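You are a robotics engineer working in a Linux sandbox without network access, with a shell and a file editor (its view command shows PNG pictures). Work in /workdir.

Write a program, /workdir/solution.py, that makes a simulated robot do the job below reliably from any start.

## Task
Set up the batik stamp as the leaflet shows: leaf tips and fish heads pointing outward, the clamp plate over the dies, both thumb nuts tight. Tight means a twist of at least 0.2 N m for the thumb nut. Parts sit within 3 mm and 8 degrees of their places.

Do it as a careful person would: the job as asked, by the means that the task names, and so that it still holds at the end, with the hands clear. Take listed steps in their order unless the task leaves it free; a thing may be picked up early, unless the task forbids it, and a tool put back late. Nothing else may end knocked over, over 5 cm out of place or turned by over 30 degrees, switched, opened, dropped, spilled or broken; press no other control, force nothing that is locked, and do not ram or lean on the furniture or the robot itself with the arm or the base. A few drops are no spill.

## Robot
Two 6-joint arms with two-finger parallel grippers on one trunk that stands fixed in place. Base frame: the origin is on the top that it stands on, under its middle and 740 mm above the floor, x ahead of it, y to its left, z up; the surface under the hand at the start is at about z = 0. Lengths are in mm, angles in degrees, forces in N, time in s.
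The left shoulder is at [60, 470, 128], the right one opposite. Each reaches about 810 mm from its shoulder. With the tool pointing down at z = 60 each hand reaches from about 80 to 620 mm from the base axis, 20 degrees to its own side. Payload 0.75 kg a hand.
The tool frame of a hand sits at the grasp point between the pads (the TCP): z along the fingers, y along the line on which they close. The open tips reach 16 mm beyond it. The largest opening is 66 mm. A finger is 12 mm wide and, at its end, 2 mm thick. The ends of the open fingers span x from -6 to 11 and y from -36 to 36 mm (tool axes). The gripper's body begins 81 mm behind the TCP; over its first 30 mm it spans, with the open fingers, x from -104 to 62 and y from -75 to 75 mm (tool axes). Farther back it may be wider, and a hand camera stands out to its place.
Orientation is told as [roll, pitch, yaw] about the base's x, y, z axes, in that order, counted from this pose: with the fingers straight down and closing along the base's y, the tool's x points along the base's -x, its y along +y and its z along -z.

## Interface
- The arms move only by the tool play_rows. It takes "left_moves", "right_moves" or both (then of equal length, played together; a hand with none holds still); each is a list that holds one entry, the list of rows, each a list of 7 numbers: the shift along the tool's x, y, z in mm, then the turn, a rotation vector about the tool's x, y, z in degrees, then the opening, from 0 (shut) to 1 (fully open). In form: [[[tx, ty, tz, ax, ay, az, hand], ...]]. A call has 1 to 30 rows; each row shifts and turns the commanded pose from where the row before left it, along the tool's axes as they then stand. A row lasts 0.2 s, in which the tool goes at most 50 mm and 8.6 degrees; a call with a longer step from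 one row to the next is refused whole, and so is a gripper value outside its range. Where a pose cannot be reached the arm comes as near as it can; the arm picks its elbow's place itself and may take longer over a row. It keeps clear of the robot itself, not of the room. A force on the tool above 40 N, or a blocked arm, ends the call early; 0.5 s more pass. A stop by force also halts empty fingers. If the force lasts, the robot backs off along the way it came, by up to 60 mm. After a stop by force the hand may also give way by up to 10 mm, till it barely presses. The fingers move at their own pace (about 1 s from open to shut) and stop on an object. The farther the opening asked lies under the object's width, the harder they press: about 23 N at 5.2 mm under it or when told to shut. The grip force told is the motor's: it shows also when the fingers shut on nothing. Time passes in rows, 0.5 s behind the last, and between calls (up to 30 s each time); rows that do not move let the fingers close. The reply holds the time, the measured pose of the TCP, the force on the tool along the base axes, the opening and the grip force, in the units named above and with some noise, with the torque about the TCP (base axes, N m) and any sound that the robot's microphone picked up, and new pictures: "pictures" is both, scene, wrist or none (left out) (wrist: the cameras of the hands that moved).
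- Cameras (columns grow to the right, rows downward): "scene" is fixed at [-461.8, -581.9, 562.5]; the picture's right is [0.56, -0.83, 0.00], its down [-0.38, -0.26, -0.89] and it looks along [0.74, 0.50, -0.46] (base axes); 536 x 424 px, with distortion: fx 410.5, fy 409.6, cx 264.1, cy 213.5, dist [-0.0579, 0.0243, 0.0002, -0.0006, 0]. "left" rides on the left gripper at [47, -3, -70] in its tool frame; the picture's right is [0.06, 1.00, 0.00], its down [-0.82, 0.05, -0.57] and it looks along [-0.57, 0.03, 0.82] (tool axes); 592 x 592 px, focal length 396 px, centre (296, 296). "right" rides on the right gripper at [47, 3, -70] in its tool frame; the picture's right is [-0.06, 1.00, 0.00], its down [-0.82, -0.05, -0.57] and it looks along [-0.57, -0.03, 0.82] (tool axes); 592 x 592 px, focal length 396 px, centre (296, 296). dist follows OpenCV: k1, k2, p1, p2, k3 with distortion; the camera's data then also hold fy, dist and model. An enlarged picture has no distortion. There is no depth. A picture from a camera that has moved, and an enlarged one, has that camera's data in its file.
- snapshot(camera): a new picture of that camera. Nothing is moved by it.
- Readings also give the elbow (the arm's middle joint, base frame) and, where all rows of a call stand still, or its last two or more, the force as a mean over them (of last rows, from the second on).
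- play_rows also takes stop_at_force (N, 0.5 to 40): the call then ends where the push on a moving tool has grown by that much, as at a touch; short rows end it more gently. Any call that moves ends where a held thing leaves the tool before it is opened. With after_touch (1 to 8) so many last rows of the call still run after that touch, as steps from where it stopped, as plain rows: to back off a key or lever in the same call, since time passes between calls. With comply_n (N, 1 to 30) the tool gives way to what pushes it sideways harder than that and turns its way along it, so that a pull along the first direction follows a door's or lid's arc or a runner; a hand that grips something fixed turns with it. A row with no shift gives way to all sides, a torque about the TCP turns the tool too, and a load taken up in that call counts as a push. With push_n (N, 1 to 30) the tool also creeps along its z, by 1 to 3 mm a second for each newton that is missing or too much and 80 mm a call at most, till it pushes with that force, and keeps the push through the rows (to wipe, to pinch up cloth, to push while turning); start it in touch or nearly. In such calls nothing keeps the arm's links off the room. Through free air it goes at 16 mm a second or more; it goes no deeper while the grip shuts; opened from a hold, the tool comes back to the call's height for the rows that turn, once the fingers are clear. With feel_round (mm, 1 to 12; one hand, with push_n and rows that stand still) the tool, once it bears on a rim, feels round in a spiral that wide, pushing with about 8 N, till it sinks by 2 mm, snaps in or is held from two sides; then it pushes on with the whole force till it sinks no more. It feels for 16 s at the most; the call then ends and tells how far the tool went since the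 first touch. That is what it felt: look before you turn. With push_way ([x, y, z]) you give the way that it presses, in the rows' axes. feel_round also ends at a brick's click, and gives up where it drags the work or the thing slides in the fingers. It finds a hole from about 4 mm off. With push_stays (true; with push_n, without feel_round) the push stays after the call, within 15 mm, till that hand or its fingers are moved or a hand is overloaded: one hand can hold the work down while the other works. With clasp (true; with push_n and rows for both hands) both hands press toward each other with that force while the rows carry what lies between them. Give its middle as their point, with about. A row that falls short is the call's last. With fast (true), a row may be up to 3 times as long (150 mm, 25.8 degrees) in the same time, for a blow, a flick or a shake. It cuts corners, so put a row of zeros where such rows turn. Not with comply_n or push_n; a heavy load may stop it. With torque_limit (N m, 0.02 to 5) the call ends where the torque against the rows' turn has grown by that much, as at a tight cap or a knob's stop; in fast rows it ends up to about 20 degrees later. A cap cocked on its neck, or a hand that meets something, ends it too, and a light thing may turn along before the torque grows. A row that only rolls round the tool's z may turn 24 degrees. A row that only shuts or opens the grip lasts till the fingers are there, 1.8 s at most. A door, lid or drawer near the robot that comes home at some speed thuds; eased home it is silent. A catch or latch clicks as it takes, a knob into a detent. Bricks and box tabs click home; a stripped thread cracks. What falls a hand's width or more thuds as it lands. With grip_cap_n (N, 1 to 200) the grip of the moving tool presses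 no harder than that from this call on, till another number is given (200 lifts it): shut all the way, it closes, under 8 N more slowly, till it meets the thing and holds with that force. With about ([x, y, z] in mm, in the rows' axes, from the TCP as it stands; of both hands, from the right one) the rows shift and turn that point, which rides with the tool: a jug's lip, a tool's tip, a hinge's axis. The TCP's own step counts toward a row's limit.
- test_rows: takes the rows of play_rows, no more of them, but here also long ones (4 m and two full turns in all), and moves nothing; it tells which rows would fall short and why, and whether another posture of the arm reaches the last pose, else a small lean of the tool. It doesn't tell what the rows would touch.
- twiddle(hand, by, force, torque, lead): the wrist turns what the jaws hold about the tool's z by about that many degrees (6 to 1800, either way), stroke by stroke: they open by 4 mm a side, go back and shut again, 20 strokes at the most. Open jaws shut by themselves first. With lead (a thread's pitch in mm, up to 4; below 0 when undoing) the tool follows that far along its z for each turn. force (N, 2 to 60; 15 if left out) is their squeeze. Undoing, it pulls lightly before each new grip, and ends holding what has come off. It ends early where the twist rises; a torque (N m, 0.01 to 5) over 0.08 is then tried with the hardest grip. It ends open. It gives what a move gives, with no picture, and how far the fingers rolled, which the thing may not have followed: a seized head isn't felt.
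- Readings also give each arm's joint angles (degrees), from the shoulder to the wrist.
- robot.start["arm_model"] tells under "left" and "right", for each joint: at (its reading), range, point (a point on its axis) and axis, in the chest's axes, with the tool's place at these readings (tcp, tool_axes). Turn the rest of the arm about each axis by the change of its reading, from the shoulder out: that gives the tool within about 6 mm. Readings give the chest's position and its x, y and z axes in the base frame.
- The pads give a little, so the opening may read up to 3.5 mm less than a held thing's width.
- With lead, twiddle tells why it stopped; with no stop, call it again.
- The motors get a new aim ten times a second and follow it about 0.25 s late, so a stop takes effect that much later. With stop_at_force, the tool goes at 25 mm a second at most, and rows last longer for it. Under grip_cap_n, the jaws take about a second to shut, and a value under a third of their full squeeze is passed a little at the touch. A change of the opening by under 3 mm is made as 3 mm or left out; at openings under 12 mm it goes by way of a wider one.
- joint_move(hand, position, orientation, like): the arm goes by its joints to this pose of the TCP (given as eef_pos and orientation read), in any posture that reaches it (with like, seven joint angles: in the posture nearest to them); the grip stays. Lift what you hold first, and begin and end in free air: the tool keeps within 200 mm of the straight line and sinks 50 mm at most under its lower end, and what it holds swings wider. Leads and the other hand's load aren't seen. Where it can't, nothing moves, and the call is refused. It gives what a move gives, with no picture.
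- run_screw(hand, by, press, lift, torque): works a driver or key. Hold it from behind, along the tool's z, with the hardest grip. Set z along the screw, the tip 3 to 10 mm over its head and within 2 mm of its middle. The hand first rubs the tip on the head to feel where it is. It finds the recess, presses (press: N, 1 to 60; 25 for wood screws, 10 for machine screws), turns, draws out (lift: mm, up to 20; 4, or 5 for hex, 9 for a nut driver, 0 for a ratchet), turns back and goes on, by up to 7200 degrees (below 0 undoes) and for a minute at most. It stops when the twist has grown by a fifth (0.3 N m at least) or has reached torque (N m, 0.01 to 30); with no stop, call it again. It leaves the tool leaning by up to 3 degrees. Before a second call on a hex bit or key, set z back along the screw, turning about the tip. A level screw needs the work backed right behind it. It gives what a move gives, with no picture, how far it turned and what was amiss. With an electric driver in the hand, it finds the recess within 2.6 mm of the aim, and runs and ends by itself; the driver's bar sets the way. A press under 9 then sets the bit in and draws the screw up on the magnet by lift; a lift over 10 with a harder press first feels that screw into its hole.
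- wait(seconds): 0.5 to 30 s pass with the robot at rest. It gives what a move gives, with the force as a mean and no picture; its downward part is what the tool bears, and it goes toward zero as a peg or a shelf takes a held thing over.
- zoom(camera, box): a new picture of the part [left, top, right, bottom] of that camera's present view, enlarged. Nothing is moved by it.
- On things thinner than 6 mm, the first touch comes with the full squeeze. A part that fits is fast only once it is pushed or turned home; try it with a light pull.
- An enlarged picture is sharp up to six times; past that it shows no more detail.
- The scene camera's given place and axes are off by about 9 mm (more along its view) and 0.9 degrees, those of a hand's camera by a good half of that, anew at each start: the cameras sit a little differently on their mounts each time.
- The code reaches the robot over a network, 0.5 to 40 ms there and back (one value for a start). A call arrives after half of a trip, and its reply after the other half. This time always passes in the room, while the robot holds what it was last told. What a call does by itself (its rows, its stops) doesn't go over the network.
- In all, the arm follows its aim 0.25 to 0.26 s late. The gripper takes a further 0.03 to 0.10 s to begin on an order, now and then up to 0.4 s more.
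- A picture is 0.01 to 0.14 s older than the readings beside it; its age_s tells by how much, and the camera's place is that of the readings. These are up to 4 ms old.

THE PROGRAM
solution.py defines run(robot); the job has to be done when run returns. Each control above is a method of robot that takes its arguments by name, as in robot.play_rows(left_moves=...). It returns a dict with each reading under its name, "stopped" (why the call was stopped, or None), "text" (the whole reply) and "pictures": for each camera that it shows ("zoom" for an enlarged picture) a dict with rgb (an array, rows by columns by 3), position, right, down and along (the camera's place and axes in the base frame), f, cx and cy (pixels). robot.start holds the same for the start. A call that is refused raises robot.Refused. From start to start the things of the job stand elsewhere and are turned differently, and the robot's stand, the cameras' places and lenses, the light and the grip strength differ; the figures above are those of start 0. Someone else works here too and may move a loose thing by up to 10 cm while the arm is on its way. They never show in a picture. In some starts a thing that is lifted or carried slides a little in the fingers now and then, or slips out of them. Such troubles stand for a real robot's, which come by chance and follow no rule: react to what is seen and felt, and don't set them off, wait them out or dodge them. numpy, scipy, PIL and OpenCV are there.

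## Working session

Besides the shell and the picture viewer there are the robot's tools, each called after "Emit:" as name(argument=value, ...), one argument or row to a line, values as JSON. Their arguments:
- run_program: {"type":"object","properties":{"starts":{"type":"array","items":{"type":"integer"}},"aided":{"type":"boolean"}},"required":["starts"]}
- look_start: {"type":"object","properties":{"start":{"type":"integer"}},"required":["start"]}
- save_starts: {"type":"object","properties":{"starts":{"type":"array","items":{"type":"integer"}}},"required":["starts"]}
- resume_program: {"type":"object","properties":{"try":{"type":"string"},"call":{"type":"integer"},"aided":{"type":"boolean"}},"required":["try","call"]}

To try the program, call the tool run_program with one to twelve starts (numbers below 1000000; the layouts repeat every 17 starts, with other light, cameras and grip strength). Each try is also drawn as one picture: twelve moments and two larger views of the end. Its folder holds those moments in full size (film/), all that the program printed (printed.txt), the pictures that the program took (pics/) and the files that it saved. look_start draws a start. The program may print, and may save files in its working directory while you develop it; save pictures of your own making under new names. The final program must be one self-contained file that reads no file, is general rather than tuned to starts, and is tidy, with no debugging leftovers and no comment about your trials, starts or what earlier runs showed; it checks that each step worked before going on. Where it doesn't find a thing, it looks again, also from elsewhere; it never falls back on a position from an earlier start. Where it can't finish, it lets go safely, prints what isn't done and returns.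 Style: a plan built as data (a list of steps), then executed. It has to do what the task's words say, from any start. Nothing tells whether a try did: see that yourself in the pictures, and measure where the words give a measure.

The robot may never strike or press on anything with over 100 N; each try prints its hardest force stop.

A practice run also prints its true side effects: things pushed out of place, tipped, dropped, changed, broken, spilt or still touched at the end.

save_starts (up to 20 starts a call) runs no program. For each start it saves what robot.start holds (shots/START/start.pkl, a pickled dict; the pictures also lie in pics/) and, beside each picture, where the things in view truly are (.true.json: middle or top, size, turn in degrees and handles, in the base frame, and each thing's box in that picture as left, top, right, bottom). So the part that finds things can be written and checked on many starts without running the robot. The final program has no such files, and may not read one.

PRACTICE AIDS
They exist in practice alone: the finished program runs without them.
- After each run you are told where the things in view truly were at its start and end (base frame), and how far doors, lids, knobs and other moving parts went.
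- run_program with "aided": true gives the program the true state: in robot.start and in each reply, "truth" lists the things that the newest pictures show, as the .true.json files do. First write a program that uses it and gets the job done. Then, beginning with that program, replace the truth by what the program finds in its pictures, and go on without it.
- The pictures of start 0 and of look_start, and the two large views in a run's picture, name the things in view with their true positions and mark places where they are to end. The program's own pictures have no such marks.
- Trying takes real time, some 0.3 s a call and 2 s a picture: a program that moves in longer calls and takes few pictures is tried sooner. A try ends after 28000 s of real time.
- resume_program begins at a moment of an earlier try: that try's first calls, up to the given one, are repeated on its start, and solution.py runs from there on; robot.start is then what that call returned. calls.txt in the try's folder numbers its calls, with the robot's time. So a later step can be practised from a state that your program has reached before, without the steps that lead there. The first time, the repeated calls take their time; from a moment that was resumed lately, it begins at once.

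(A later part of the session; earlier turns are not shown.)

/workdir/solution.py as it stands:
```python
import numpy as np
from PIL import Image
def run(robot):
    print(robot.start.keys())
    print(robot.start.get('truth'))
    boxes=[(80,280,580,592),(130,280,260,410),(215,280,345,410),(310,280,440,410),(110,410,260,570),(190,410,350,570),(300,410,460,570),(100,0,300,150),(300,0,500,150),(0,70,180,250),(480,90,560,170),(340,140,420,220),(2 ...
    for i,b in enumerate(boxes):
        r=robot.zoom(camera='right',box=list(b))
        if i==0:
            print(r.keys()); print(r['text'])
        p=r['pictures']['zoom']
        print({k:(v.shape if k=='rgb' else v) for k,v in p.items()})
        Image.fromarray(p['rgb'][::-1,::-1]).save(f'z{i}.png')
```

```bash
cd /workdir; ls runs/003_start1 runs/003_start1/*/ | head -80; head -c 5000 runs/003_start1/printed.txt; cat > mont.py <<'EOF'
import sys
from PIL import Image
def mont(files,out,cols=3,size=None):
    ims=[Image.open(f).convert('RGB') for f in files]
    if size: ims=[i.resize((size,int(size*i.height/i.width))) for i in ims]
    W=max(i.width for i in ims);H=max(i.height for i in ims)
    rows=(len(ims)+cols-1)//cols
    im=Image.new('RGB',(W*cols,H*rows))
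    for k,i in enumerate(ims): im.paste(i,((k%cols)*W,(k//cols)*H))
    im.save(out)
if __name__=='__main__':
    mont(sys.argv[4:],sys.argv[1],int(sys.argv[2]),int(sys.argv[3]) or None)
EOF
D=runs/003_start1; python3 mont.py pics/m1.png 3 0 $D/z{1,2,3,4,5,6}.png;  python3 mont.py pics/m2.png 3 0 $D/z{7,8,9,10,11,12}.png
```

```text
runs/003_start1:
calls.txt
film
film.png
pics
printed.txt
solution.py
z0.png
z1.png
z10.png
z11.png
z12.png
z2.png
z3.png
z4.png
z5.png
z6.png
z7.png
z8.png
z9.png

runs/003_start1/film/:
00_0s.png
01_0s.png
02_0s.png
03_0s.png
04_0s.png
05_0s.png
06_4s.png
07_4s.png
08_4s.png
09_4s.png
10_4s.png
11_4s.png

runs/003_start1/pics/:
000_left.json
000_left.png
000_right.json
000_right.png
000_scene.json
000_scene.png
001_zoom.json
001_zoom.png
002_zoom.json
002_zoom.png
003_zoom.json
003_zoom.png
004_zoom.json
004_zoom.png
005_zoom.json
005_zoom.png
006_zoom.json
006_zoom.png
007_zoom.json
007_zoom.png
008_zoom.json
008_zoom.png
009_zoom.json
009_zoom.png
010_zoom.json
010_zoom.png
011_zoom.json
011_zoom.png
012_zoom.json
012_zoom.png
013_zoom.json
013_zoom.png
dict_keys(['stopped', 'text', 'clock', 'left_eef_pos', 'left_orientation', 'left_ft_force', 'left_ft_torque', 'left_opening', 'left_gripper_force', 'left_joint angles', 'left_elbow', 'right_eef_pos', 'right_orientation', 'right_ft_force', 'right_ft_torque', 'right_opening', 'right_gripper_force', 'right_joint angles', 'right_elbow', 'chest position', 'chest axes', 'truth', 'pictures', 'arm_model'])
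[{'name': 'flower die', 'centre': [374.0, -6.0, 14.0], 'size': [40.0, 40.0, 27.0], 'yaw': 123.0, 'tilt': 0, 'foot_top_z': [0.0, 27.0]}, {'name': 'leaf die', 'centre': [344.0, 116.0, 14.0], 'size': [40.0, 40.0, 27.0], 'yaw': -19.0, 'tilt': 0, 'foot_top_z': [0.0, 27.0]}, {'name': 'fish die', 'centre': [398.0, -109.0, 14.0], 'size': [40.0, 40.0, 27.0], 'yaw': -71.0, 'tilt': 0, 'foot_top_z': [0.0, 27.0]}, {'name': 'leaf die', 'centre': [296.0, 216.0, 14.0], 'size': [40.0, 40.0, 27.0], 'yaw': 64.0, 'tilt': 0, 'foot_top_z': [0.0, 27.0]}, {'name': 'fish die', 'centre': [116.0, 189.0, 14.0], 'size': [40.0, 40.0, 27.0], 'yaw': 2.0, 'tilt': 0, 'foot_top_z': [0.0, 27.0]}, {'name': 'leaf die', 'centre': [402.0, 236.0, 14.0], 'size': [40.0, 40.0, 27.0], 'yaw': -113.0, 'tilt': 0, 'foot_top_z': [0.0, 27.0]}, {'name': 'fish die', 'centre': [113.0, 277.0, 14.0], 'size': [40.0, 40.0, 27.0], 'yaw': 130.0, 'tilt': 0, 'foot_top_z': [0.0, 27.0]}, {'name': 'clamp plate', 'centre': [326.0, -313.0, 15.0], 'size': [232.0, 158.0, 5.0], 'yaw': -77.0, 'tilt': 0, 'foot_top_z': [12.0, 17.0]}, {'name': 'thumb nut', 'centre': [41.0, -191.0, 7.0], 'size': [26.0, 26.0, 14.0], 'yaw': -148.0, 'tilt': 0, 'foot_top_z': [0.0, 14.0]}, {'name': 'stamp block', 'centre': [225.0, -50.0, 45.0], 'size': [232.0, 158.0, 79.0], 'yaw': -90.0, 'tilt': 0, 'foot_top_z': [6.0, 85.0]}, {'name': 'star die', 'centre': [252.0, 144.0, 14.0], 'size': [40.0, 40.0, 27.0], 'yaw': -50.0, 'tilt': 0, 'foot_top_z': [0.0, 27.0]}, {'name': 'star die', 'centre': [250.0, 286.0, 14.0], 'size': [40.0, 40.0, 27.0], 'yaw': -80.0, 'tilt': 0, 'foot_top_z': [0.0, 27.0]}, {'name': 'leaflet', 'centre': [583.0, -83.0, 133.0], 'size': [420.0, 193.0, 265.0], 'yaw': -98.0, 'tilt': 0, 'foot_top_z': [0.0, 265.0]}, {'name': 'plate rest', 'centre': [326.0, -313.0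, 6.0], 'size': [130.0, 110.0, 12.0], 'yaw': -77.0, 'tilt': 0, 'foot_top_z': [0.0, 12.0]}]
dict_keys(['stopped', 'text', '1.18 times; it has an f, cx and cy of its own', 'truth', 'pictures'])
1.18 times; it has an f, cx and cy of its own
{'position': array([231.7, -70.1, 361.4]), 'right': array([ 0.0487,  0.9987, -0.0193]), 'down': array([ 0.8236, -0.0292,  0.5664]), 'along': array([ 0.565 , -0.0435, -0.824 ]), 'f': 468.5, 'cx': 255.7, 'cy': 241.5, 'age_s': 0.029, 'rgb': (592, 592, 3)}
{'position': array([231.2, -70.4, 361.4]), 'right': array([ 0.0487,  0.9986, -0.0229]), 'down': array([ 0.8246, -0.0273,  0.5651]), 'along': array([ 0.5636, -0.0464, -0.8247]), 'f': 1801.8, 'cx': 755.9, 'cy': 72.9, 'age_s': 0.019, 'rgb': (592, 592, 3)}
{'position': array([231.2, -70.5, 361.5]), 'right': array([ 0.0487,  0.9986, -0.0236]), 'down': array([ 0.8248, -0.0269,  0.5648]), 'along': array([ 0.5633, -0.0469, -0.8249]), 'f': 1801.8, 'cx': 368.9, 'cy': 72.9, 'age_s': 0.019, 'rgb': (592, 592, 3)}
{'position': array([231.2, -70.5, 361.5]), 'right': array([ 0.0487,  0.9986, -0.0235]), 'down': array([ 0.8247, -0.027 ,  0.5648]), 'along': array([ 0.5633, -0.0469, -0.8249]), 'f': 1801.8, 'cx': -63.8, 'cy': 72.9, 'age_s': 0.042, 'rgb': (592, 592, 3)}
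{'position': array([231.2, -70.5, 361.5]), 'right': array([ 0.0487,  0.9986, -0.0234]), 'down': array([ 0.8247, -0.027 ,  0.5648]), 'along': array([ 0.5633, -0.0468, -0.8249]), 'f': 1464.0, 'cx': 706.7, 'cy': -421.8, 'age_s': 0.018, 'rgb': (592, 592, 3)}
{'position': array([231.2, -70.5, 361.5]), 'right': array([ 0.0487,  0.9986, -0.0233]), 'down': array([ 0.8247, -0.0271,  0.5649]), 'along': array([ 0.5634, -0.0467, -0.8249]), 'f': 1464.0, 'cx': 392.2, 'cy': -421.8, 'age_s': 0.041, 'rgb': (592, 592, 3)}
{'position': array([231.2, -70.5, 361.6]), 'right': array([ 0.0487,  0.9986, -0.0232]), 'down': array([ 0.8247, -0.0271,  0.5649]), 'along': array([ 0.5634, -0.0466, -0.8248]), 'f': 1464.0, 'cx': -14.8, 'cy': -421.8, 'age_s': 0.021, 'rgb': (592, 592, 3)}
{'position': array([231.2, -70.4, 361.6]), 'right': array([ 0.0487,  0.9986, -0.0231]), 'down': array([ 0.8246, -0.0272,  0.5649]), 'along': array([ 0.5634, -0.0465, -0.8248]), 'f': 1171.2, 'cx': 580.2, 'cy': 876.2, 'age_s': 0.031, 'rgb': (592, 592, 3)}
{'position': array([231.2, -70.4, 361.6]), 'right': array([ 0.0487,  0.9986, -0.023 ]), 'down': array([ 0.8246, -0.0272,  0.565 ]), 'along': array([ 0.5635, -0.0464, -0.8248]), 'f': 1171.2, 'cx': -11.8, 'cy': 876.2, 'age_s': 0.027, 'rgb': (592, 592, 3)}
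{'position': array([231.2, -70.4, 361.6]), 'right': array([ 0.0487,  0.9986, -0.0229]), 'down': array([ 0.8246, -0.0273,  0.565 ]), 'along': array([ 0.5635, -0.0464, -0.8248]), 'f': 1301.3, 'cx': 973.5, 'cy': 743.3, 'age_s': 0.027, 'rgb': (592, 592, 3)}
{'position': ar
```

View /workdir/pics/m1.png

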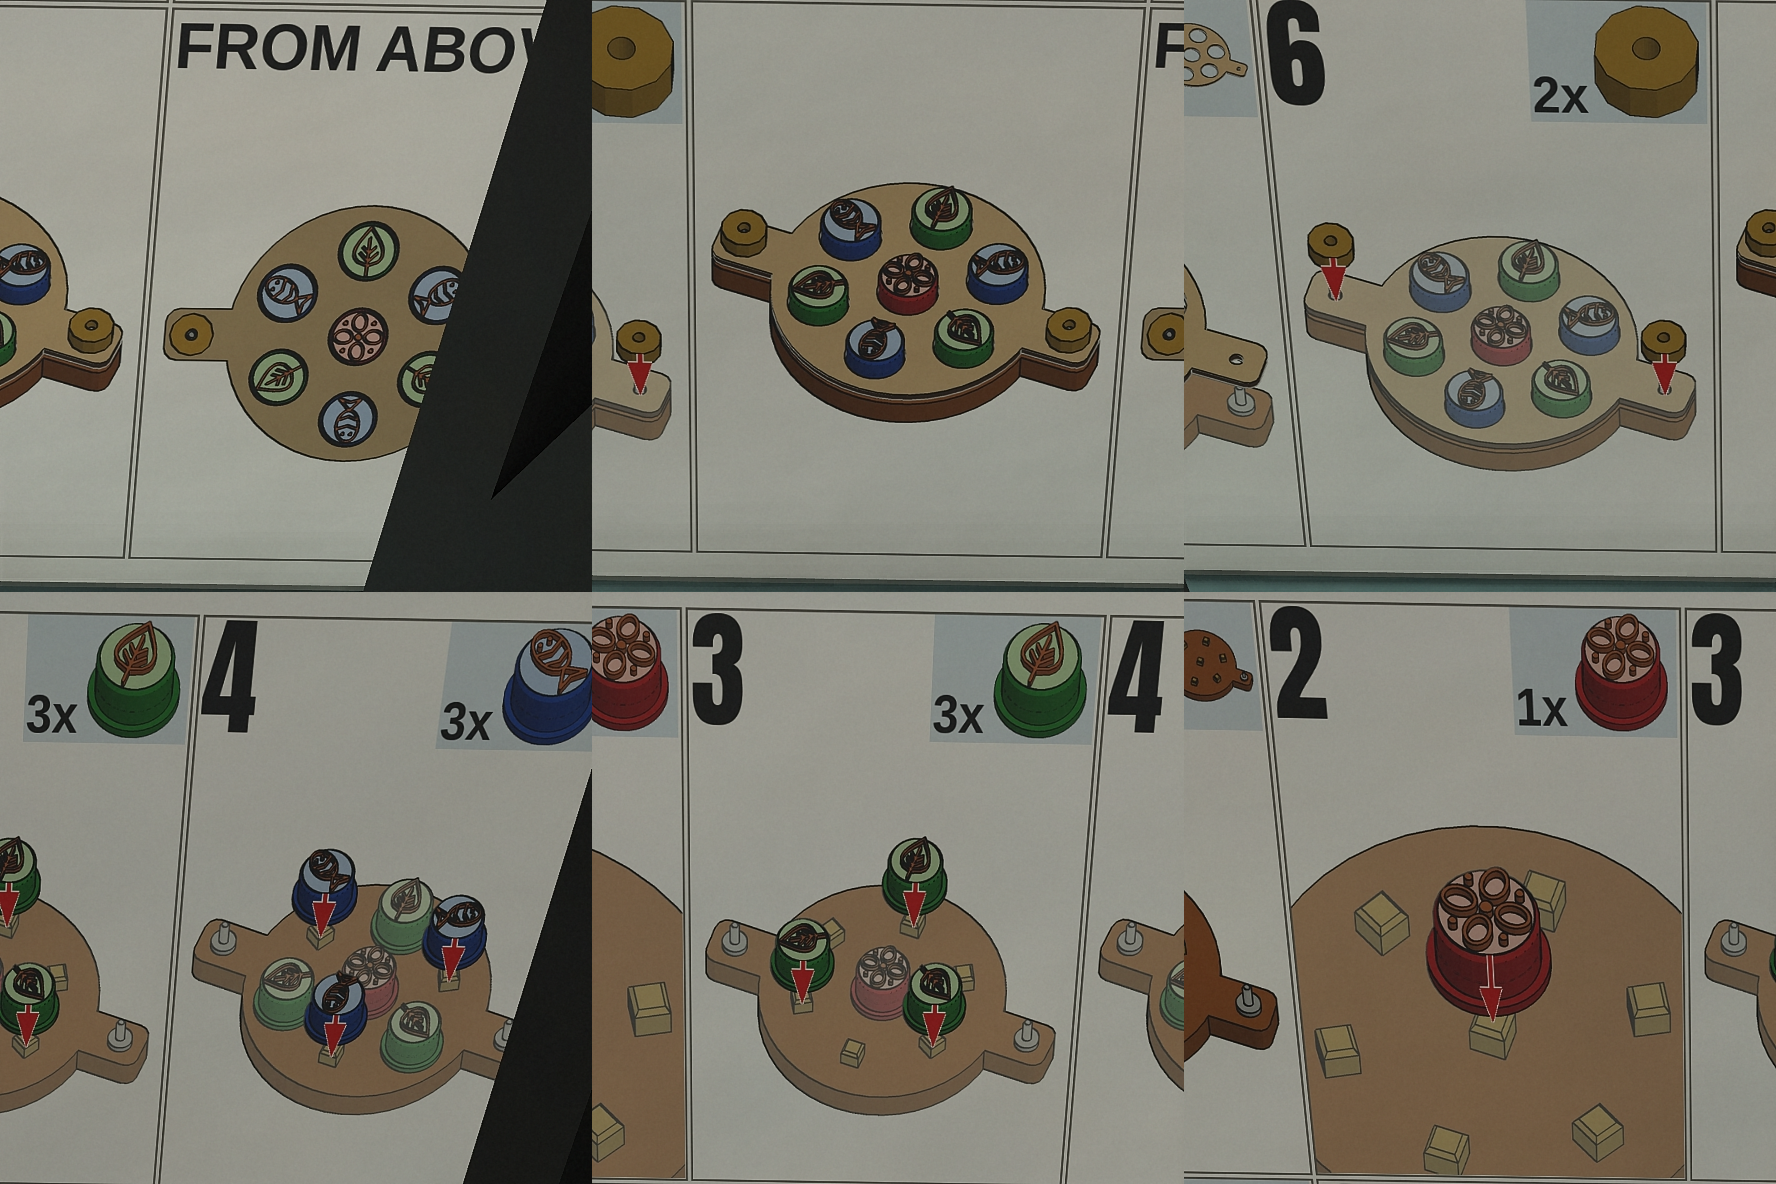

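View /workdir/pics/m2.png

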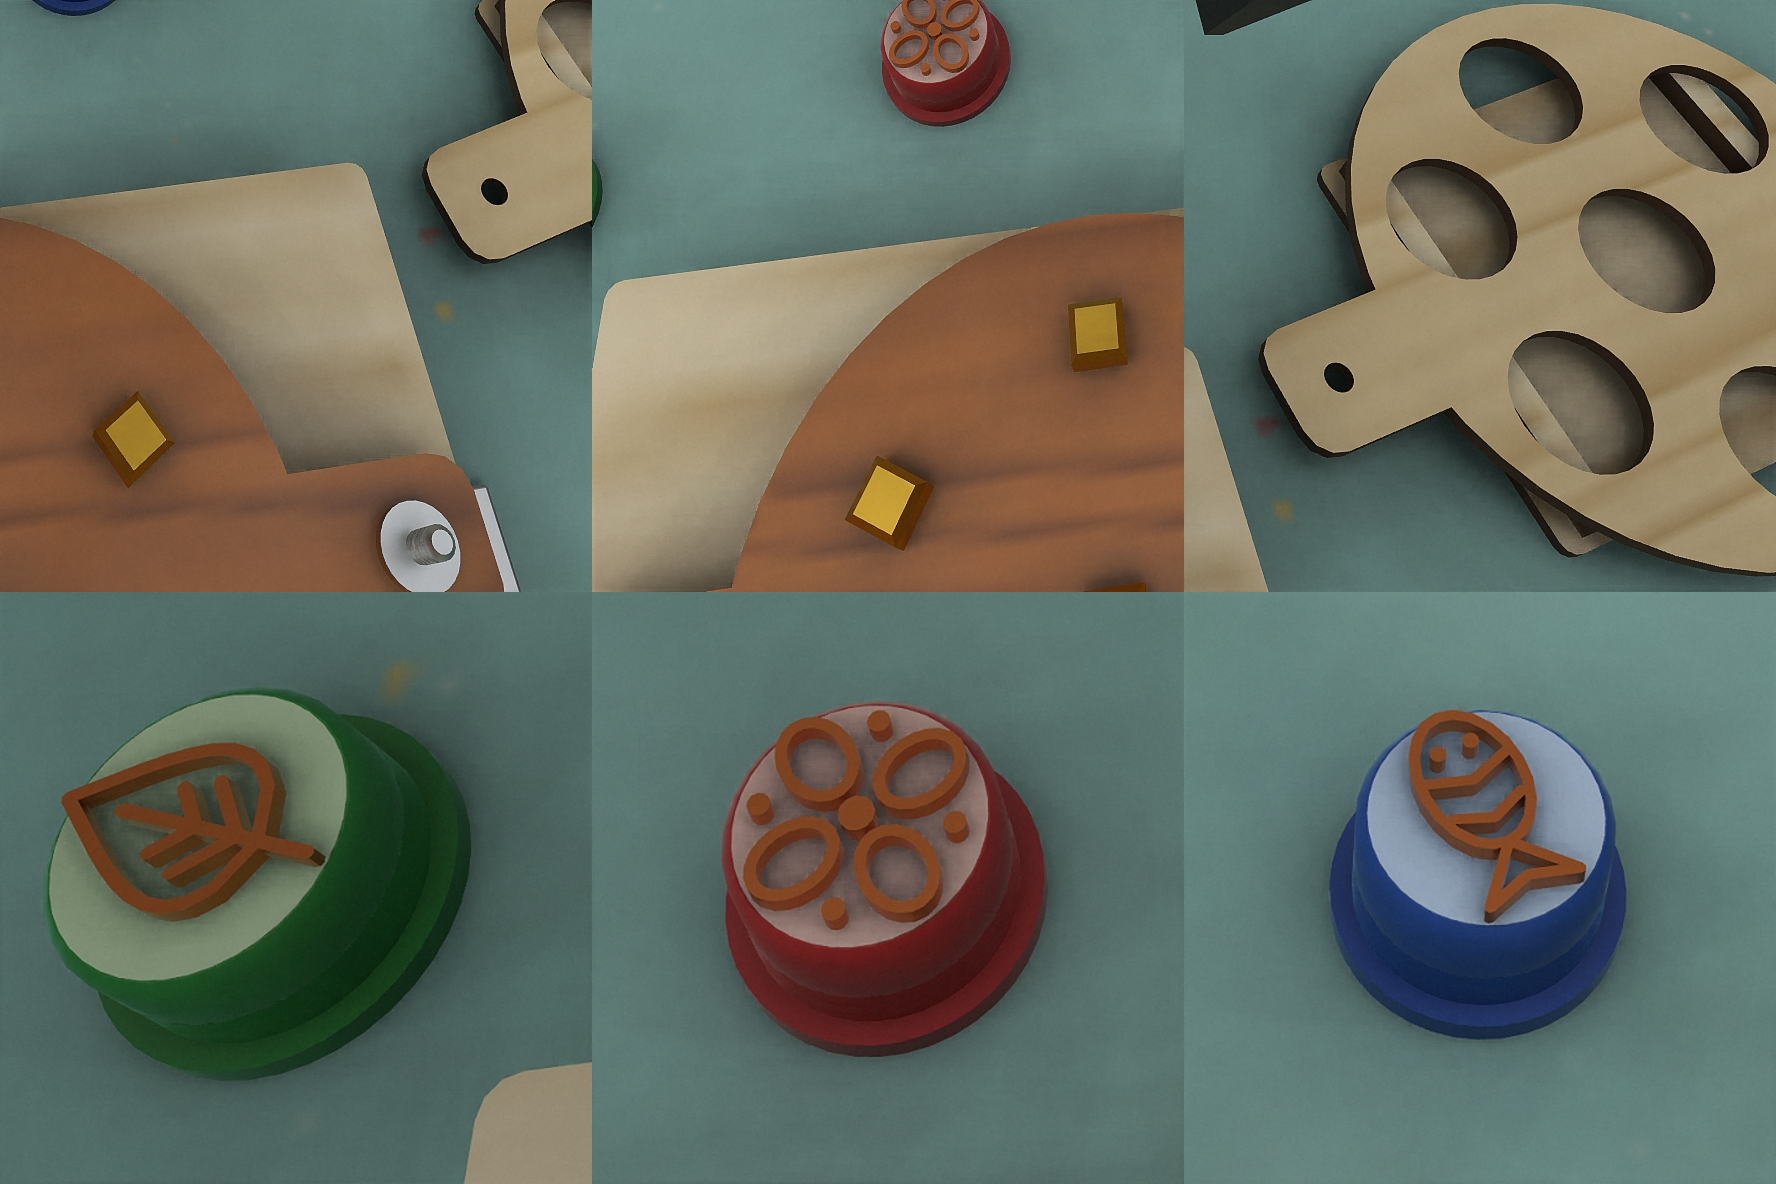

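```bash
cd /workdir; mkdir -p dev; cat > dev/base0.py <<'EOF'
import numpy as np, pickle, time
from scipy.spatial.transform import Rotation as Rot
np.set_printoptions(precision=2,suppress=True,linewidth=160)
R0=np.diag([-1.,1,-1])
def mk(p,rpy):
    T=np.eye(4);T[:3,:3]=Rot.from_euler('xyz',rpy,degrees=True).as_matrix()@R0;T[:3,3]=p;return T
def rpy(T): return Rot.from_matrix(T[:3,:3]@R0).as_euler('xyz',degrees=True)
LOG=[]
class Arm:
    def __init__(s,robot,side):
        s.robot=robot;s.side=side;s.r=robot.start;s.cmd=s.pose();s.open=1.0
    def pose(s): return mk(s.r[s.side+'_eef_pos'],s.r[s.side+'_orientation'])
    def rows(s,T,step=30,turn=8):
        d=T[:3,3]-s.cmd[:3,3]; rv=Rot.from_matrix(s.cmd[:3,:3].T@T[:3,:3]).as_rotvec()
        n=max(1,int(np.ceil(max(np.linalg.norm(d)/step,np.degrees(np.linalg.norm(rv))/turn))))
        out=[];R=s.cmd[:3,:3]
        for i in range(n):
            out.append([*(R.T@d/n),*np.degrees(rv/n),s.open]);R=R@Rot.from_rotvec(rv/n).as_matrix()
        return [[float(v) for v in r] for r in out]
    def play(s,rows,tag='',**kw):
        s.r=s.robot.play_rows(**{s.side+'_moves':[rows]},**kw)
        for r in rows:
            D=np.eye(4);D[:3,3]=r[:3];D[:3,:3]=Rot.from_rotvec(r[3:6],degrees=True).as_matrix();s.cmd=s.cmd@D
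        s.log(tag)
        return s.r
    def log(s,tag):
        P=s.pose()
        print(tag,s.side,'t',s.r['clock'],'cmd',s.cmd[:3,3],rpy(s.cmd),'err',P[:3,3]-s.cmd[:3,3],rpy(P)-rpy(s.cmd),'F',s.r[s.side+'_ft_force'],'o',s.r[s.side+'_opening'],s.r['stopped'] or '')
        LOG.append(dict(tag=tag,side=s.side,cmd=s.cmd.copy(),r=s.r))
    def go(s,T,tag='',step=30,hold=0,**kw):
        rows=s.rows(T,step)+[[0,0,0,0,0,0,s.open]]*hold
        while len(rows)>30:
            s.play(rows[:30],tag);rows=rows[30:]
        return s.play(rows,tag,**kw)
def save(): pickle.dump(LOG,open('log.pkl','wb'))
EOF
cat dev/base0.py > solution.py; cat >> solution.py <<'EOF'
def run(robot):
    try: run2(robot)
    finally: save()
def run2(robot):
    tr={t['name']:t for t in robot.start['truth']}
    c=np.array(tr['stamp block']['centre'])
    L=Arm(robot,'left');R=Arm(robot,'right')
    L.go(mk([300,400,250],[0,0,0]),'park')
    print(L.r['text'])
    z=[0,0,0,0,0,0,1]
    for i in range(3): R.play([z,z],'zero')
    R.go(mk([c[0]-40,c[1],200],[0,0,0]),'over',pictures='both')
    print(R.r['text'])
    for i in range(3): R.play([z,z],'zero')
    for ax in range(3):
        for sg in (1,-1):
            for i in range(8):
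                r=list(z);r[ax]=sg*1.0
                R.play([r],f'ax{ax}')
    for ax in range(3,6):
        for sg in (1,-1):
            for i in range(4):
                r=list(z);r[ax]=sg*0.7
                R.play([r],f'ax{ax}')
    for yaw in (0,60,120,180,220,120,0,-60,-100):
        a=np.radians(yaw)
        R.go(mk([c[0]-50*np.cos(a),c[1]-50*np.sin(a),170],[0,0,yaw]),'view',hold=2,pictures='wrist')
    R.go(mk([c[0]-40,c[1],200],[0,0,0]),'over')
    for p in [(300,300,100),(36,-92,10),(12,127,20),(115,23,20),(16,-238,10),(90,-97,20),(275,100,100),(275,50,100)]:
        rows=R.rows(mk(p,[0,0,0]),step=1000,turn=100)
        print(p,robot.test_rows(right_moves=[rows])['text'])
EOF
```

```text
(no output)
```

Emit:
run_program(
  starts=[1],
  aided=true,
)

```text
start 1: the program ran to its end; ended at 87 s after 98 calls; force stops 0; side effects: none; picture: runs/004_start1/film.png
truly, at the start (base frame, mm): flower die middle [374.0, -6.0, 14.0], turned 123.0 degrees; leaf die middle [344.0, 116.0, 14.0], turned -19.0 degrees; fish die middle [398.0, -109.0, 14.0], turned -71.0 degrees; leaf die middle [296.0, 216.0, 14.0], turned 64.0 degrees; fish die middle [116.0, 189.0, 14.0], turned 2.0 degrees; leaf die middle [402.0, 236.0, 14.0], turned -113.0 degrees; fish die middle [113.0, 277.0, 14.0], turned 130.0 degrees; clamp plate middle [326.0, -313.0, 15.0], turned -77.0 degrees; thumb nut middle [41.0, -191.0, 7.0], turned -148.0 degrees; stamp block middle [225.0, -50.0, 45.0], turned -90.0 degrees; star die middle [252.0, 144.0, 14.0], turned -50.0 degrees; star die middle [250.0, 286.0, 14.0], turned -80.0 degrees; leaflet middle [583.0, -83.0, 133.0], turned -98.0 degrees; plate rest middle [326.0, -313.0, 6.0], turned -77.0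 degrees
truly, at the end (base frame, mm): flower die middle [374.0, -6.0, 14.0], turned 123.0 degrees; leaf die middle [344.0, 116.0, 14.0], turned -19.0 degrees; fish die middle [398.0, -109.0, 14.0], turned -71.0 degrees; leaf die middle [296.0, 216.0, 14.0], turned 64.0 degrees; fish die middle [116.0, 189.0, 14.0], turned 2.0 degrees; leaf die middle [402.0, 236.0, 14.0], turned -113.0 degrees; fish die middle [113.0, 277.0, 14.0], turned 130.0 degrees; clamp plate middle [326.0, -313.0, 15.0], turned -77.0 degrees; thumb nut middle [41.0, -191.0, 7.0], turned -148.0 degrees; thumb nut middle [61.0, -330.0, 7.0], turned 73.0 degrees; stamp block middle [225.0, -50.0, 45.0], turned -90.0 degrees; star die middle [250.0, 286.0, 14.0], turned -80.0 degrees; star die middle [252.0, 144.0, 14.0], turned -50.0 degrees; plate rest middle [326.0, -313.0, 6.0], turned -77.0 degrees; leaflet middle [583.0, -83.0, 133.0], turned -98.0 degrees
-4.4] [-0.5 -0.2 -0.4] F [0.5, 3.4, -0.6] o 65.9 
ax5 right t 59.6 cmd [185. -50. 200.] [-0.   0.  -1.4] err [ 0.4 -0.2 -4.3] [-0.6 -0.2 -0.6] F [1.4, 1.9, -0.4] o 65.9 
ax5 right t 60.3 cmd [185. -50. 200.] [-0.   0.  -0.7] err [ 0.5  0.3 -4.2] [-0.5 -0.2 -0.5] F [1.7, 6.0, 1.3] o 65.9 
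ax5 right t 61.1 cmd [185. -50. 200.] [-0.  0. -0.] err [ 0.2 -0.7 -4.1] [-0.8 -0.1 -0.6] F [-0.8, -3.1, -3.3] o 65.9 
view right t 62.4 cmd [175. -50. 170.] [0. 0. 0.] err [ 1.4 -0.3 -4.6] [-0.6 -0.2 -0. ] F [3.4, 11.2, 1.8] o 65.9 
view right t 65.0 cmd [200.  -93.3 170. ] [ 0.  0. 60.] err [-1.3  1.4 -2.4] [-0.3  0.1 -0. ] F [1.3, 8.5, 1.7] o 65.9 
view right t 67.5 cmd [250.  -93.3 170. ] [  0.   0. 120.] err [-3.2 -2.6  0.4] [-0.1  0.  -0.3] F [-5.4, -7.2, -2.4] o 65.9 
view right t 70.0 cmd [275. -50. 170.] [   0.    0. -180.] err [-2.5 -1.1  1.5] [  0.1   0.  359.8] F [-6.2, -9.4, -3.2] o 65.9 
view right t 72.0 cmd [263.3  -17.86 170.  ] [   0.    0. -140.] err [ 1.6  -1.74  0.7 ] [ 0.2  0.  -0.5] F [-6.1, -12.3, -4.8] o 65.9 
view right t 75.5 cmd [250.  -93.3 170. ] [  0.   0. 120.] err [-0.2  1.  -3.4] [0.4 0.3 0.8] F [5.1, 10.0, 1.2] o 65.9 
view right t 79.6 cmd [175. -50. 170.] [-0.  0.  0.] err [ 0.6 -3.3 -0.1] [-0.2 -0.3  0.1] F [0.0, -6.1, -1.2] o 65.9 
view right t 82.2 cmd [200.   -6.7 170. ] [  0.   0. -60.] err [-3.1 -1.5  0.1] [ 0.3 -0.2  0.9] F [-3.4, -11.2, -4.4] o 65.9 
view right t 84.3 cmd [233.68  -0.76 170.  ] [   0.    0. -100.] err [-2.58 -0.84  1.1 ] [ 0.3 -0.1  0.7] F [-4.6, -11.2, -3.9] o 65.9 
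over right t 87.4 cmd [185. -50. 200.] [0. 0. 0.] err [ 2.1  2.4 -4.3] [-0.6 -0.2 -0.9] F [3.1, 11.5, 1.9] o 65.9 
(300, 300, 100) right hand would fall short: row 1 (row 1: the arm is stretched; short by 259.0 mm and 0.0 degrees; no clear posture reaches the last pose from here)
(36, -92, 10) right hand would fall short: row 1 (row 1: the arm would meet the robot's body; short by 26.0 mm and 0.0 degrees; no clear posture reaches the last pose from here; it does with the tool turned by [21.0, 21.0, 1.0] degrees about the base axes)
(12, 127, 20) every row is in reach
(115, 23, 20) every row is in reach
(16, -238, 10) every row is in reach
(90, -97, 20) every row is in reach
(275, 100, 100) right hand would fall short: row 1 (row 1: the arm is stretched; short by 43.0 mm and 0.0 degrees; no clear posture reaches the last pose from here; it does with the tool turned by [30.0, 0.0, 0.0] degrees about the base axes)
(275, 50, 100) every row is in reach
```

```bash
cd /workdir; head -130 runs/004_start1/printed.txt | cut -c1-200; ls runs/004_start1/pics; python3 mont.py pics/m1.png 4 480 runs/004_start1/pics/0[0-9][1-9]_right.png runs/004_start1/pics/0[1-9]0_right.png
```

```text
park left t 2.2 cmd [300. 400. 250.] [ 0.  0. -0.] err [ 0.2 -0.8  0. ] [-0.4  0.   0.3] F [6.4, -3.1, 4.3] o 65.9 
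clock: 2.2
left_eef_pos: [300.2, 399.2, 250.0]
left_orientation: [-0.4, 0.0, 0.3]
left_ft_force: [6.4, -3.1, 4.3]
left_ft_torque: [0.1, 0.07, 0.09]
left_opening: 65.9
left_gripper_force: 0.0
left_joint angles: [16.1, -20.4, 0.0, 106.6, 0.4, 93.8, 16.4]
left_elbow: [13.0, 484.1, 430.0]
right_eef_pos: [277.4, -75.2, 291.0]
right_orientation: [-1.3, 0.8, 0.5]
right_ft_force: [-4.5, -9.0, -5.6]
right_ft_torque: [0.09, -0.11, 0.0]
right_opening: 65.9
right_gripper_force: 0.1
right_joint angles: [61.1, 24.5, 0.0, 43.1, 0.1, 113.9, 60.6]
right_elbow: [145.8, -314.0, 376.0]
left joints allow a turn about the tool's z of: [190.0, -160.0]
chest position: [-0.2, 0.1, 128.0]
chest axes: [[1.0, 0.0, 0.0], [0.0, 1.0, 0.0], [0.0, 0.0, 1.0]]
zero right t 3.1 cmd [278.1 -74.4 290.8] [-1.1  0.7  0.5] err [-0.6 -0.8  0.3] [-0.2  0.1  0. ] F [-3.6, -5.4, -4.8] o 65.9 
zero right t 4.0 cmd [278.1 -74.4 290.8] [-1.1  0.7  0.5] err [-0.6 -0.7  0.3] [-0.1  0.1  0. ] F [-2.8, -4.9, -3.6] o 65.9 
zero right t 4.9 cmd [278.1 -74.4 290.8] [-1.1  0.7  0.5] err [-0.6 -0.7  0.4] [-0.1  0.1  0. ] F [-2.8, -4.4, -3.1] o 65.9 
over right t 6.4 cmd [185. -50. 200.] [-0.  0. -0.] err [ 2.   0.6 -5.7] [-0.6  0.   0.4] F [3.4, 11.4, 2.6] o 65.9 
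clock: 6.4
left_eef_pos: [299.7, 399.4, 249.5]
left_orientation: [-0.5, 0.1, 0.3]
left_ft_force: [4.6, -3.7, 2.8]
left_ft_torque: [0.06, 0.03, 0.11]
left_opening: 65.9
left_gripper_force: 0.0
left_joint angles: [16.0, -20.6, 0.0, 106.8, 0.5, 93.7, 16.3]
left_elbow: [12.0, 484.0, 430.0]
right_eef_pos: [187.0, -49.4, 194.3]
right_orientation: [-0.6, 0.0, 0.4]
right_ft_force: [3.4, 11.4, 2.6]
right_ft_torque: [-0.07, 0.09, 0.13]
right_opening: 65.9
right_gripper_force: 0.0
right_joint angles: [73.3, 16.3, 0.0, 74.7, -0.1, 89.6, 72.8]
right_elbow: [101.2, -335.1, 398.9]
right joints allow a turn about the tool's z of: [100.0, -240.0]
chest position: [-0.2, 0.1, 128.0]
chest axes: [[1.0, 0.0, 0.0], [0.0, 1.0, 0.0], [0.0, 0.0, 1.0]]
zero right t 7.4 cmd [185. -50. 200.] [-0.  0. -0.] err [ 2.1  0.4 -5.8] [-0.6 -0.1  0.4] F [3.9, 10.8, 1.7] o 65.9 
zero right t 8.3 cmd [185. -50. 200.] [-0.  0. -0.] err [ 2.1  0.3 -5.8] [-0.6 -0.1  0.4] F [3.2, 9.8, 2.7] o 65.9 
zero right t 9.2 cmd [185. -50. 200.] [-0.  0. -0.] err [ 2.   0.2 -5.7] [-0.6 -0.1  0.4] F [3.2, 9.9, 1.5] o 65.9 
ax0 right t 10.0 cmd [184. -50. 200.] [-0.  0. -0.] err [ 2.8 -0.2 -6.2] [-0.6 -0.1  0.3] F [3.5, 9.2, 2.2] o 65.9 
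ax0 right t 10.7 cmd [183. -50. 200.] [-0.  0. -0.] err [ 2.3  0.2 -6.2] [-0.6 -0.1  0.3] F [3.8, 8.8, 1.4] o 65.9 
ax0 right t 11.4 cmd [182. -50. 200.] [-0.  0. -0.] err [ 1.5  0.3 -6.2] [-0.6 -0.1  0.3] F [3.2, 7.9, 0.0] o 65.9 
ax0 right t 12.2 cmd [181. -50. 200.] [-0.  0. -0.] err [ 2.1  0.4 -6.2] [-0.6 -0.1  0.3] F [2.7, 6.8, 0.1] o 65.9 
ax0 right t 12.9 cmd [180. -50. 200.] [-0.  0. -0.] err [ 2.6  0.6 -5.4] [-0.5 -0.1  0.3] F [3.9, 11.5, 2.4] o 65.9 
ax0 right t 13.6 cmd [179. -50. 200.] [-0.  0. -0.] err [ 2.   0.9 -5.3] [-0.6 -0.1  0.3] F [1.9, 6.2, 0.8] o 65.9 
ax0 right t 14.3 cmd [178. -50. 200.] [-0.  0. -0.] err [ 2.6  1.  -5.2] [-0.6 -0.1  0.3] F [2.3, 6.6, -0.1] o 65.9 
ax0 right t 15.0 cmd [177. -50. 200.] [-0.  0. -0.] err [ 2.2  0.7 -4.7] [-0.5 -0.1  0.3] F [4.3, 10.6, 1.9] o 65.9 
ax0 right t 15.7 cmd [178. -50. 200.] [-0.  0. -0.] err [ 1.1  0.6 -4.7] [-0.5 -0.1  0.3] F [2.5, 6.1, 0.1] o 65.9 
ax0 right t 16.5 cmd [179. -50. 200.] [-0.  0. -0.] err [ 0.1  0.6 -4.6] [-0.5 -0.1  0.3] F [1.8, 4.8, 0.5] o 65.9 
ax0 right t 17.2 cmd [180. -50. 200.] [-0.  0. -0.] err [-0.9  0.6 -4.5] [-0.5 -0.1  0.3] F [0.8, 3.5, -0.8] o 65.9 
ax0 right t 17.9 cmd [181. -50. 200.] [-0.  0. -0.] err [-1.9  0.6 -4.5] [-0.5 -0.1  0.2] F [1.0, 2.3, -1.7] o 65.9 
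ax0 right t 18.6 cmd [182. -50. 200.] [-0.  0. -0.] err [-2.5  0.3 -4.4] [-0.5 -0.1  0.2] F [-0.1, 0.8, -1.3] o 65.9 
ax0 right t 19.3 cmd [183. -50. 200.] [-0.  0. -0.] err [-2.1  0.2 -4.1] [-0.5 -0.1  0.1] F [0.0, -0.5, -2.1] o 65.9 
ax0 right t 20.0 cmd [184. -50. 200.] [-0.  0. -0.] err [-3.   0.2 -3.9] [-0.5 -0.1  0.1] F [-0.5, -0.3, -2.1] o 65.9 
ax0 right t 20.8 cmd [185. -50. 200.] [-0.  0. -0.] err [-2.8 -0.1 -3.9] [-0.5 -0.1  0.1] F [-1.3, -2.4, -2.1] o 65.9 
ax1 right t 21.5 cmd [185. -49. 200.] [-0.  0. -0.] err [-2.8 -1.1 -3.8] [-0.5 -0.1  0.1] F [-1.2, -1.5, -1.5] o 65.9 
ax1 right t 22.2 cmd [185. -48. 200.] [-0.  0. -0.] err [-2.6 -1.3 -1.1] [-0.3 -0.2  0.1] F [-3.0, -8.1, -4.7] o 65.9 
ax1 right t 22.9 cmd [185. -47. 200.] [-0.  0. -0.] err [-2.4 -1.8 -0.2] [-0.1 -0.3  0.1] F [-3.1, -9.0, -4.5] o 65.9 
ax1 right t 23.6 cmd [185. -46. 200.] [-0.  0. -0.] err [-2.1 -2.  -0.9] [-0.2 -0.2  0.1] F [-3.4, -9.1, -3.2] o 65.9 
ax1 right t 24.3 cmd [185. -45. 200.] [-0.  0. -0.] err [-2.  -2.8 -0.8] [-0.2 -0.3  0.1] F [-2.4, -9.5, -3.8] o 65.9 
ax1 right t 25.0 cmd [185. -44. 200.] [-0.  0. -0.] err [-1.6 -2.7 -0.7] [-0.1 -0.3  0.1] F [-3.3, -10.5, -3.8] o 65.9 
ax1 right t 25.8 cmd [185. -43. 200.] [-0.  0. -0.] err [-1.4 -2.5 -0.1] [-0.1 -0.3  0.1] F [-2.4, -11.0, -3.7] o 65.9 
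ax1 right t 26.5 cmd [185. -42. 200.] [-0.  0. -0.] err [-1.2 -2.3  0.1] [-0.1 -0.3  0.1] F [-2.4, -10.3, -4.0] o 65.9 
ax1 right t 27.2 cmd [185. -43. 200.] [-0.  0. -0.] err [-1.2 -1.2  0.2] [-0.1 -0.3  0.1] F [-0.4, -3.7, -0.8] o 65.9 
ax1 right t 27.9 cmd [185. -44. 200.] [-0.  0. -0.] err [-1.1  0.1  0.2] [ 0.  -0.3  0.1] F [0.8, 1.5, 1.2] o 65.9 
ax1 right t 28.6 cmd [185. -45. 200.] [-0.  0. -0.] err [-0.9  0.9  0.3] [ 0.  -0.3  0.1] F [1.1, 6.3, 2.6] o 65.9 
ax1 right t 29.3 cmd [185. -46. 200.] [-0.  0. -0.] err [-1.2  1.1 -2.3] [-0.2 -0.2  0.1] F [2.4, 8.4, 3.3] o 65.9 
ax1 right t 30.1 cmd [185. -47. 200.] [-0.  0. -0.] err [-1.1  1.5 -3.2] [-0.4 -0.2  0.1] F [2.0, 11.3, 3.1] o 65.9 
ax1 right t 30.8 cmd [185. -48. 200.] [-0.  0. -0.] err [-1.3  1.6 -4.7] [-0.6 -0.1  0.1] F [3.3, 12.3, 3.3] o 65.9 
ax1 right t 31.5 cmd [185. -49. 200.] [-0.  0. -0.] err [-1.4  2.1 -4.2] [-0.6 -0.1  0.1] F [2.0, 11.5, 2.4] o 65.9 
ax1 right t 32.2 cmd [185. -50. 200.] [-0.  0. -0.] err [-1.8  1.8 -4.9] [-0.6 -0.1  0.1] F [4.0, 11.5, 3.0] o 65.9 
ax2 right t 32.9 cmd [185. -50. 199.] [-0.  0. -0.] err [-1.8  1.6 -3.9] [-0.6 -0.1  0.1] F [1.5, 8.4, 1.6] o 65.9 
ax2 right t 33.6 cmd [185. -50. 198.] [-0.  0. -0.] err [-1.6  2.  -3.1] [-0.5 -0.2  0.1] F [1.4, 9.6, 2.6] o 65.9 
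ax2 right t 34.3 cmd [185. -50. 197.] [-0.  0. -0.] err [-1.8  2.  -2.5] [-0.4 -0.2  0.1] F [2.0, 10.7, 2.5] o 65.9 
ax2 right t 35.1 cmd [185. -50. 196.] [-0.  0. -0.] err [-1.5  2.1 -2.4] [-0.3 -0.2  0.1] F [2.3, 9.4, 3.2] o 65.9 
ax2 right t 35.8 cmd [185. -50. 195.] [-0.  0. -0.] err [-1.4  2.2 -2.4] [-0.3 -0.2  0.1] F [1.9, 9.6, 3.1] o 65.9 
ax2 right t 36.5 cmd [185. -50. 194.] [-0.  0. -0.] err [-1.4  2.1 -2.2] [-0.3 -0.2  0.1] F [2.2, 9.9, 2.6] o 65.9 
ax2 right t 37.2 cmd [185. -50. 193.] [-0.  0. -0.] err [-1.2  2.  -2.2] [-0.3 -0.2  0.1] F [2.3, 9.8, 3.6] o 65.9 
ax2 right t 37.9 cmd [185. -50. 192.] [-0.  0. -0.] err [-1.3  1.8 -2.1] [-0.3 -0.2  0.1] F [1.6, 9.3, 2.6] o 65.9 
ax2 right t 38.6 cmd [185. -50. 193.] [-0.  0. -0.] err [-1.3  1.7 -3.1] [-0.3 -0.2  0.1] F [0.8, 6.3, 1.6] o 65.9 
ax2 right t 39.4 cmd [185. -50. 194.] [-0.  0. -0.] err [-1.4  1.3 -3.8] [-0.5 -0.2  0.1] F [0.6, 4.7, 0.5] o 65.9 
ax2 right t 40.1 cmd [185. -50. 195.] [-0.  0. -0.] err [-1.5  0.8 -4.8] [-0.6 -0.1  0.1] F [1.1, 5.0, -1.3] o 65.9 
ax2 right t 40.8 cmd [185. -50. 196.] [-0.  0. -0.] err [-1.7  0.  -6.1] [-0.8 -0.1  0.1] F [1.0, 1.1, -2.6] o 65.9 
ax2 right t 41.5 cmd [185. -50. 197.] [-0.  0. -0.] err [-1.9 -0.7 -6.7] [-1.   0.   0.1] F [-1.6, -1.7, -4.0] o 65.9 
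ax2 right t 42.2 cmd [185. -50. 198.] [-0.  0. -0.] err [-1.9 -0.7 -7.5] [-1.   0.   0.1] F [-0.5, -0.5, -3.7] o 65.9 
ax2 right t 42.9 cmd [185. -50. 199.] [-0.  0. -0.] err [-1.6 -0.7 -7. ] [-1.   0.   0.1] F [-1.4, -2.5, -4.6] o 65.9 
ax2 right t 43.6 cmd [185. -50. 200.] [-0.  0. -0.] err [-1.5 -0.6 -7.5] [-1.   0.   0.1] F [-0.4, -2.8, -3.7] o 65.9 
ax3 right t 44.4 cmd [185. -50. 200.] [-0.7  0.  -0. ] err [-2.  -1.3 -3.2] [-0.4  0.   0.1] F [-2.7, -7.1, -3.9] o 65.9 
ax3 right t 45.1 cmd [185. -50. 200.] [-1.4  0.   0. ] err [-2.  -1.9 -0.1] [0.  0.  0.1] F [-4.0, -9.1, -4.0] o 65.9 
ax3 right t 45.8 cmd [185. -50. 200.] [-2.1  0.   0. ] err [-0.2 -3.2  0.6] [-0.1 -0.4  0.1] F [-2.6, -9.8, -4.0] o 65.9 
ax3 right t 46.5 cmd [185. -50. 200.] [-2.8  0.   0. ] err [ 0.6 -2.3  0. ] [-0.1 -0.4  0.1] F [-2.3, -9.8, -4.2] o 65.9 
ax3 right t 47.2 cmd [185. -50. 200.] [-2.1  0.   0. ] err [ 1.4  0.3 -0.2] [-0.1 -0.6  0.1] F [2.2, 6.2, 3.8] o 65.9 
ax3 right t 47.9 cmd [185. -50. 200.] [-1.4  0.   0. ] err [-0.2  1.5 -3.5] [-0.4 -0.2  0.1] F [2.9, 10.8, 3.4] o 65.9 
ax3 right t 48.6 cmd [185. -50. 200.] [-0.7  0.  -0. ] err [-0.6  1.8 -4.5] [-0.5 -0.2  0.1] F [2.4, 12.2, 3.1] o 65.9 
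ax3 right t 49.4 cmd [185. -50. 200.] [-0.  0. -0.] err [-1.   2.  -4.8] [-0.5 -0.3  0.1] F [2.7, 11.2, 2.6] o 65.9 
ax4 right t 50.2 cmd [185. -50. 200.] [-0.   0.7 -0. ] err [-2.   1.6 -4.5] [-0.5 -0.4  0.1] F [2.9, 9.5, 2.8] o 65.9 
ax4 right t 50.9 cmd [185. -50. 200.] [-0.   1.4 -0. ] err [-2.2  0.9 -4.6] [-0.6 -0.6  0. ] F [0.2, 2.1, -1.1] o 65.9 
ax4 right t 51.6 cmd [185. -50. 200.] [-0.   2.1 -0. ] err [-1.5  0.6 -4.5] [-0.3 -0.4 -0.2] F [0.4, 2.6, -0.3] o 65.9 
ax4 right t 52.4 cmd [185. -50. 200.] [-0.   2.8 -0. ] err [-1.5 -0.9 -4.4] [-0.6 -0.5 -0.1] F [-2.7, -3.7, -3.6] o 65.9 
ax4 right t 53.1 cmd [185. -50. 200.] [-0.   2.1 -0. ] err [-0.3 -0.9 -4.3] [-0.5  0.1  0.1] F [0.6, -0.3, -2.3] o 65.9 
ax4 right t 53.9 cmd [185. -50. 200.] [-0.   1.4 -0. ] err [ 0.  -1.4 -4.3] [-0.8  0.1  0.2] F [-1.4, -4.4, -3.8] o 65.9 
ax4 right t 54.6 cmd [185. -50. 200.] [-0.   0.7 -0. ] err [ 0.9 -0.4 -3.9] [-0.7 -0.1  0.3] F [3.0, 5.2, -0.1] o 65.9 
ax4 right t 55.3 cmd [185. -50. 200.] [-0.  0. -0.] err [ 1.5  0.9 -4. ] [-0.4  0.2  0.3] F [3.0, 9.3, 2.0] o 65.9 
ax5 right t 56.0 cmd [185. -50. 200.] [-0.   0.  -0.7] err [ 1.3  0.9 -4. ] [-0.5 -0.2  0.2] F [1.6, 4.4, 0.3] o 65.9 
ax5 right t 56.7 cmd [185. -50. 200.] [-0.   0.  -1.4] err [ 1.5  1.2 -4.1] [-0.3 -0.2  0.2] F [3.5, 11.9, 2.4] o 65.9 
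ax5 right t 57.4 cmd [185. -50. 200.] [ 0.   0.  -2.1] err [ 0.9  0.4 -4.3] [-0.5 -0.2  0.4] F [0.7, 3.1, -1.2] o 65.9 
ax5 right t 58.1 cmd [185. -50. 200.] [ 0.   0.  -2.8] err [ 1.   1.2 -4.4] [-0.3 -0.3  0.3] F [3.9, 10.5, 2.1] o 65.9 
ax5 right t 58.9 cmd [185. -50. 200.] [ 0.   0.  -2.1] err [ 0.6  0.3 -4.4] [-0.5 -0.2 -0.4] F [0.5, 3.4, -0.6] o 65.9 
ax5 right t 59.6 cmd [185. -50. 200.] [-0.   0.  -1.4] err [ 0.4 -0.2 -4.3] [-0.6 -0.2 -0.6] F [1.4, 1.9, -0.4] o 65.9 
ax5 right t 60.3 cmd [185. -50. 200.] [-0.   0.  -0.7] err [ 0.5  0.3 -4.2] [-0.5 -0.2 -0.5] F [1.7, 6.0, 1.3] o 65.9 
ax5 right t 61.1 cmd [185. -50. 200.] [-0.  0. -0.] err [ 0.2 -0.7 -4.1] [-0.8 -0.1 -0.6] F [-0.8, -3.1, -3.3] o 65.9 
view right t 62.4 cmd [175. -50. 170.] [0. 0. 0.] err [ 1.4 -0.3 -4.6] [-0.6 -0.2 -0. ] F [3.4, 11.2, 1.8] o 65.9 
view right t 65.0 cmd [200.  -93.3 170. ] [ 0.  0. 60.] err [-1.3  1.4 -2.4] [-0.3  0.1 -0. ] F [1.3, 8.5, 1.7] o 65.9 
view right t 67.5 cmd [250.  -93.3 170. ] [  0.   0. 120.] err [-3.2 -2.6  0.4] [-0.1  0.  -0.3] F [-5.4, -7.2, -2.4] o 65.9 
view right t 70.0 cmd [275. -50. 170.] [   0.    0. -180.] err [-2.5 -1.1  1.5] [  0.1   0.  359.8] F [-6.2, -9.4, -3.2] o 65.9 
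view right t 72.0 cmd [263.3  -17.86 170.  ] [   0.    0. -140.] err [ 1.6  -1.74  0.7 ] [ 0.2  0.  -0.5] F [-6.1, -12.3, -4.8] o 65.9 
view right t 75.5 cmd [250.  -93.3 170. ] [  0.   0. 120.] err [-0.2  1.  -3.4] [0.4 0.3 0.8] F [5.1, 10.0, 1.2] o 65.9 
view right t 79.6 cmd [175. -50. 170.] [-0.  0.  0.] err [ 0.6 -3.3 -0.1] [-0.2 -0.3  0.1] F [0.0, -6.1, -1.2] o 65.9 
view right t 82.2 cmd [200.   -6.7 170. ] [  0.   0. -60.] err [-3.1 -1.5  0.1] [ 0.3 -0.2  0.9] F [-3.4, -11.2, -4.4] o 65.9 
view right t 84.3 cmd [233.68  -0.76 170.  ] [   0.    0. -100.] err [-2.58 -0.84  1.1 ] [ 0.3 -0.1  0.7] F [-4.6, -11.2, -3.9] o 65.9 
over right t 87.4 cmd [185. -50. 200.] [0. 0. 0.] err [ 2.1  2.4 -4.3] [-0.6 -0.2 -0.9] F [3.1, 11.5, 1.9] o 65.9 
000_left.json
000_left.png
000_right.json
000_right.png
000_scene.json
000_scene.png
005_right.json
005_right.png
005_scene.json
005_scene.png
091_right.json
091_right.png
092_right.json
092_right.png
094_right.json
094_right.png
095_right.json
095_right.png
097_right.json
097_right.png
098_right.json
098_right.png
100_right.json
100_right.png
101_right.json
101_right.png
103_right.json
103_right.pngTraceback (most recent call last):
  File "/workdir/mont.py", line 12, in <module>
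    mont(sys.argv[4:],sys.argv[1],int(sys.argv[2]),int(sys.argv[3]) or None)
    ~~~~^^^^^^^^^^^^^^^^^^^^^^^^^^^^^^^^^^^^^^^^^^^^^^^^^^^^^^^^^^^^^^^^^^^^
  File "/workdir/mont.py", line 4, in mont
    ims=[Image.open(f).convert('RGB') for f in files]
         ~~~~~~~~~~^^^
    fp = builtins.open(filename, "rb")
FileNotFoundError: [Errno 2] No such file or directory: 'runs/004_start1/pics/0[1-9]0_right.png'
```

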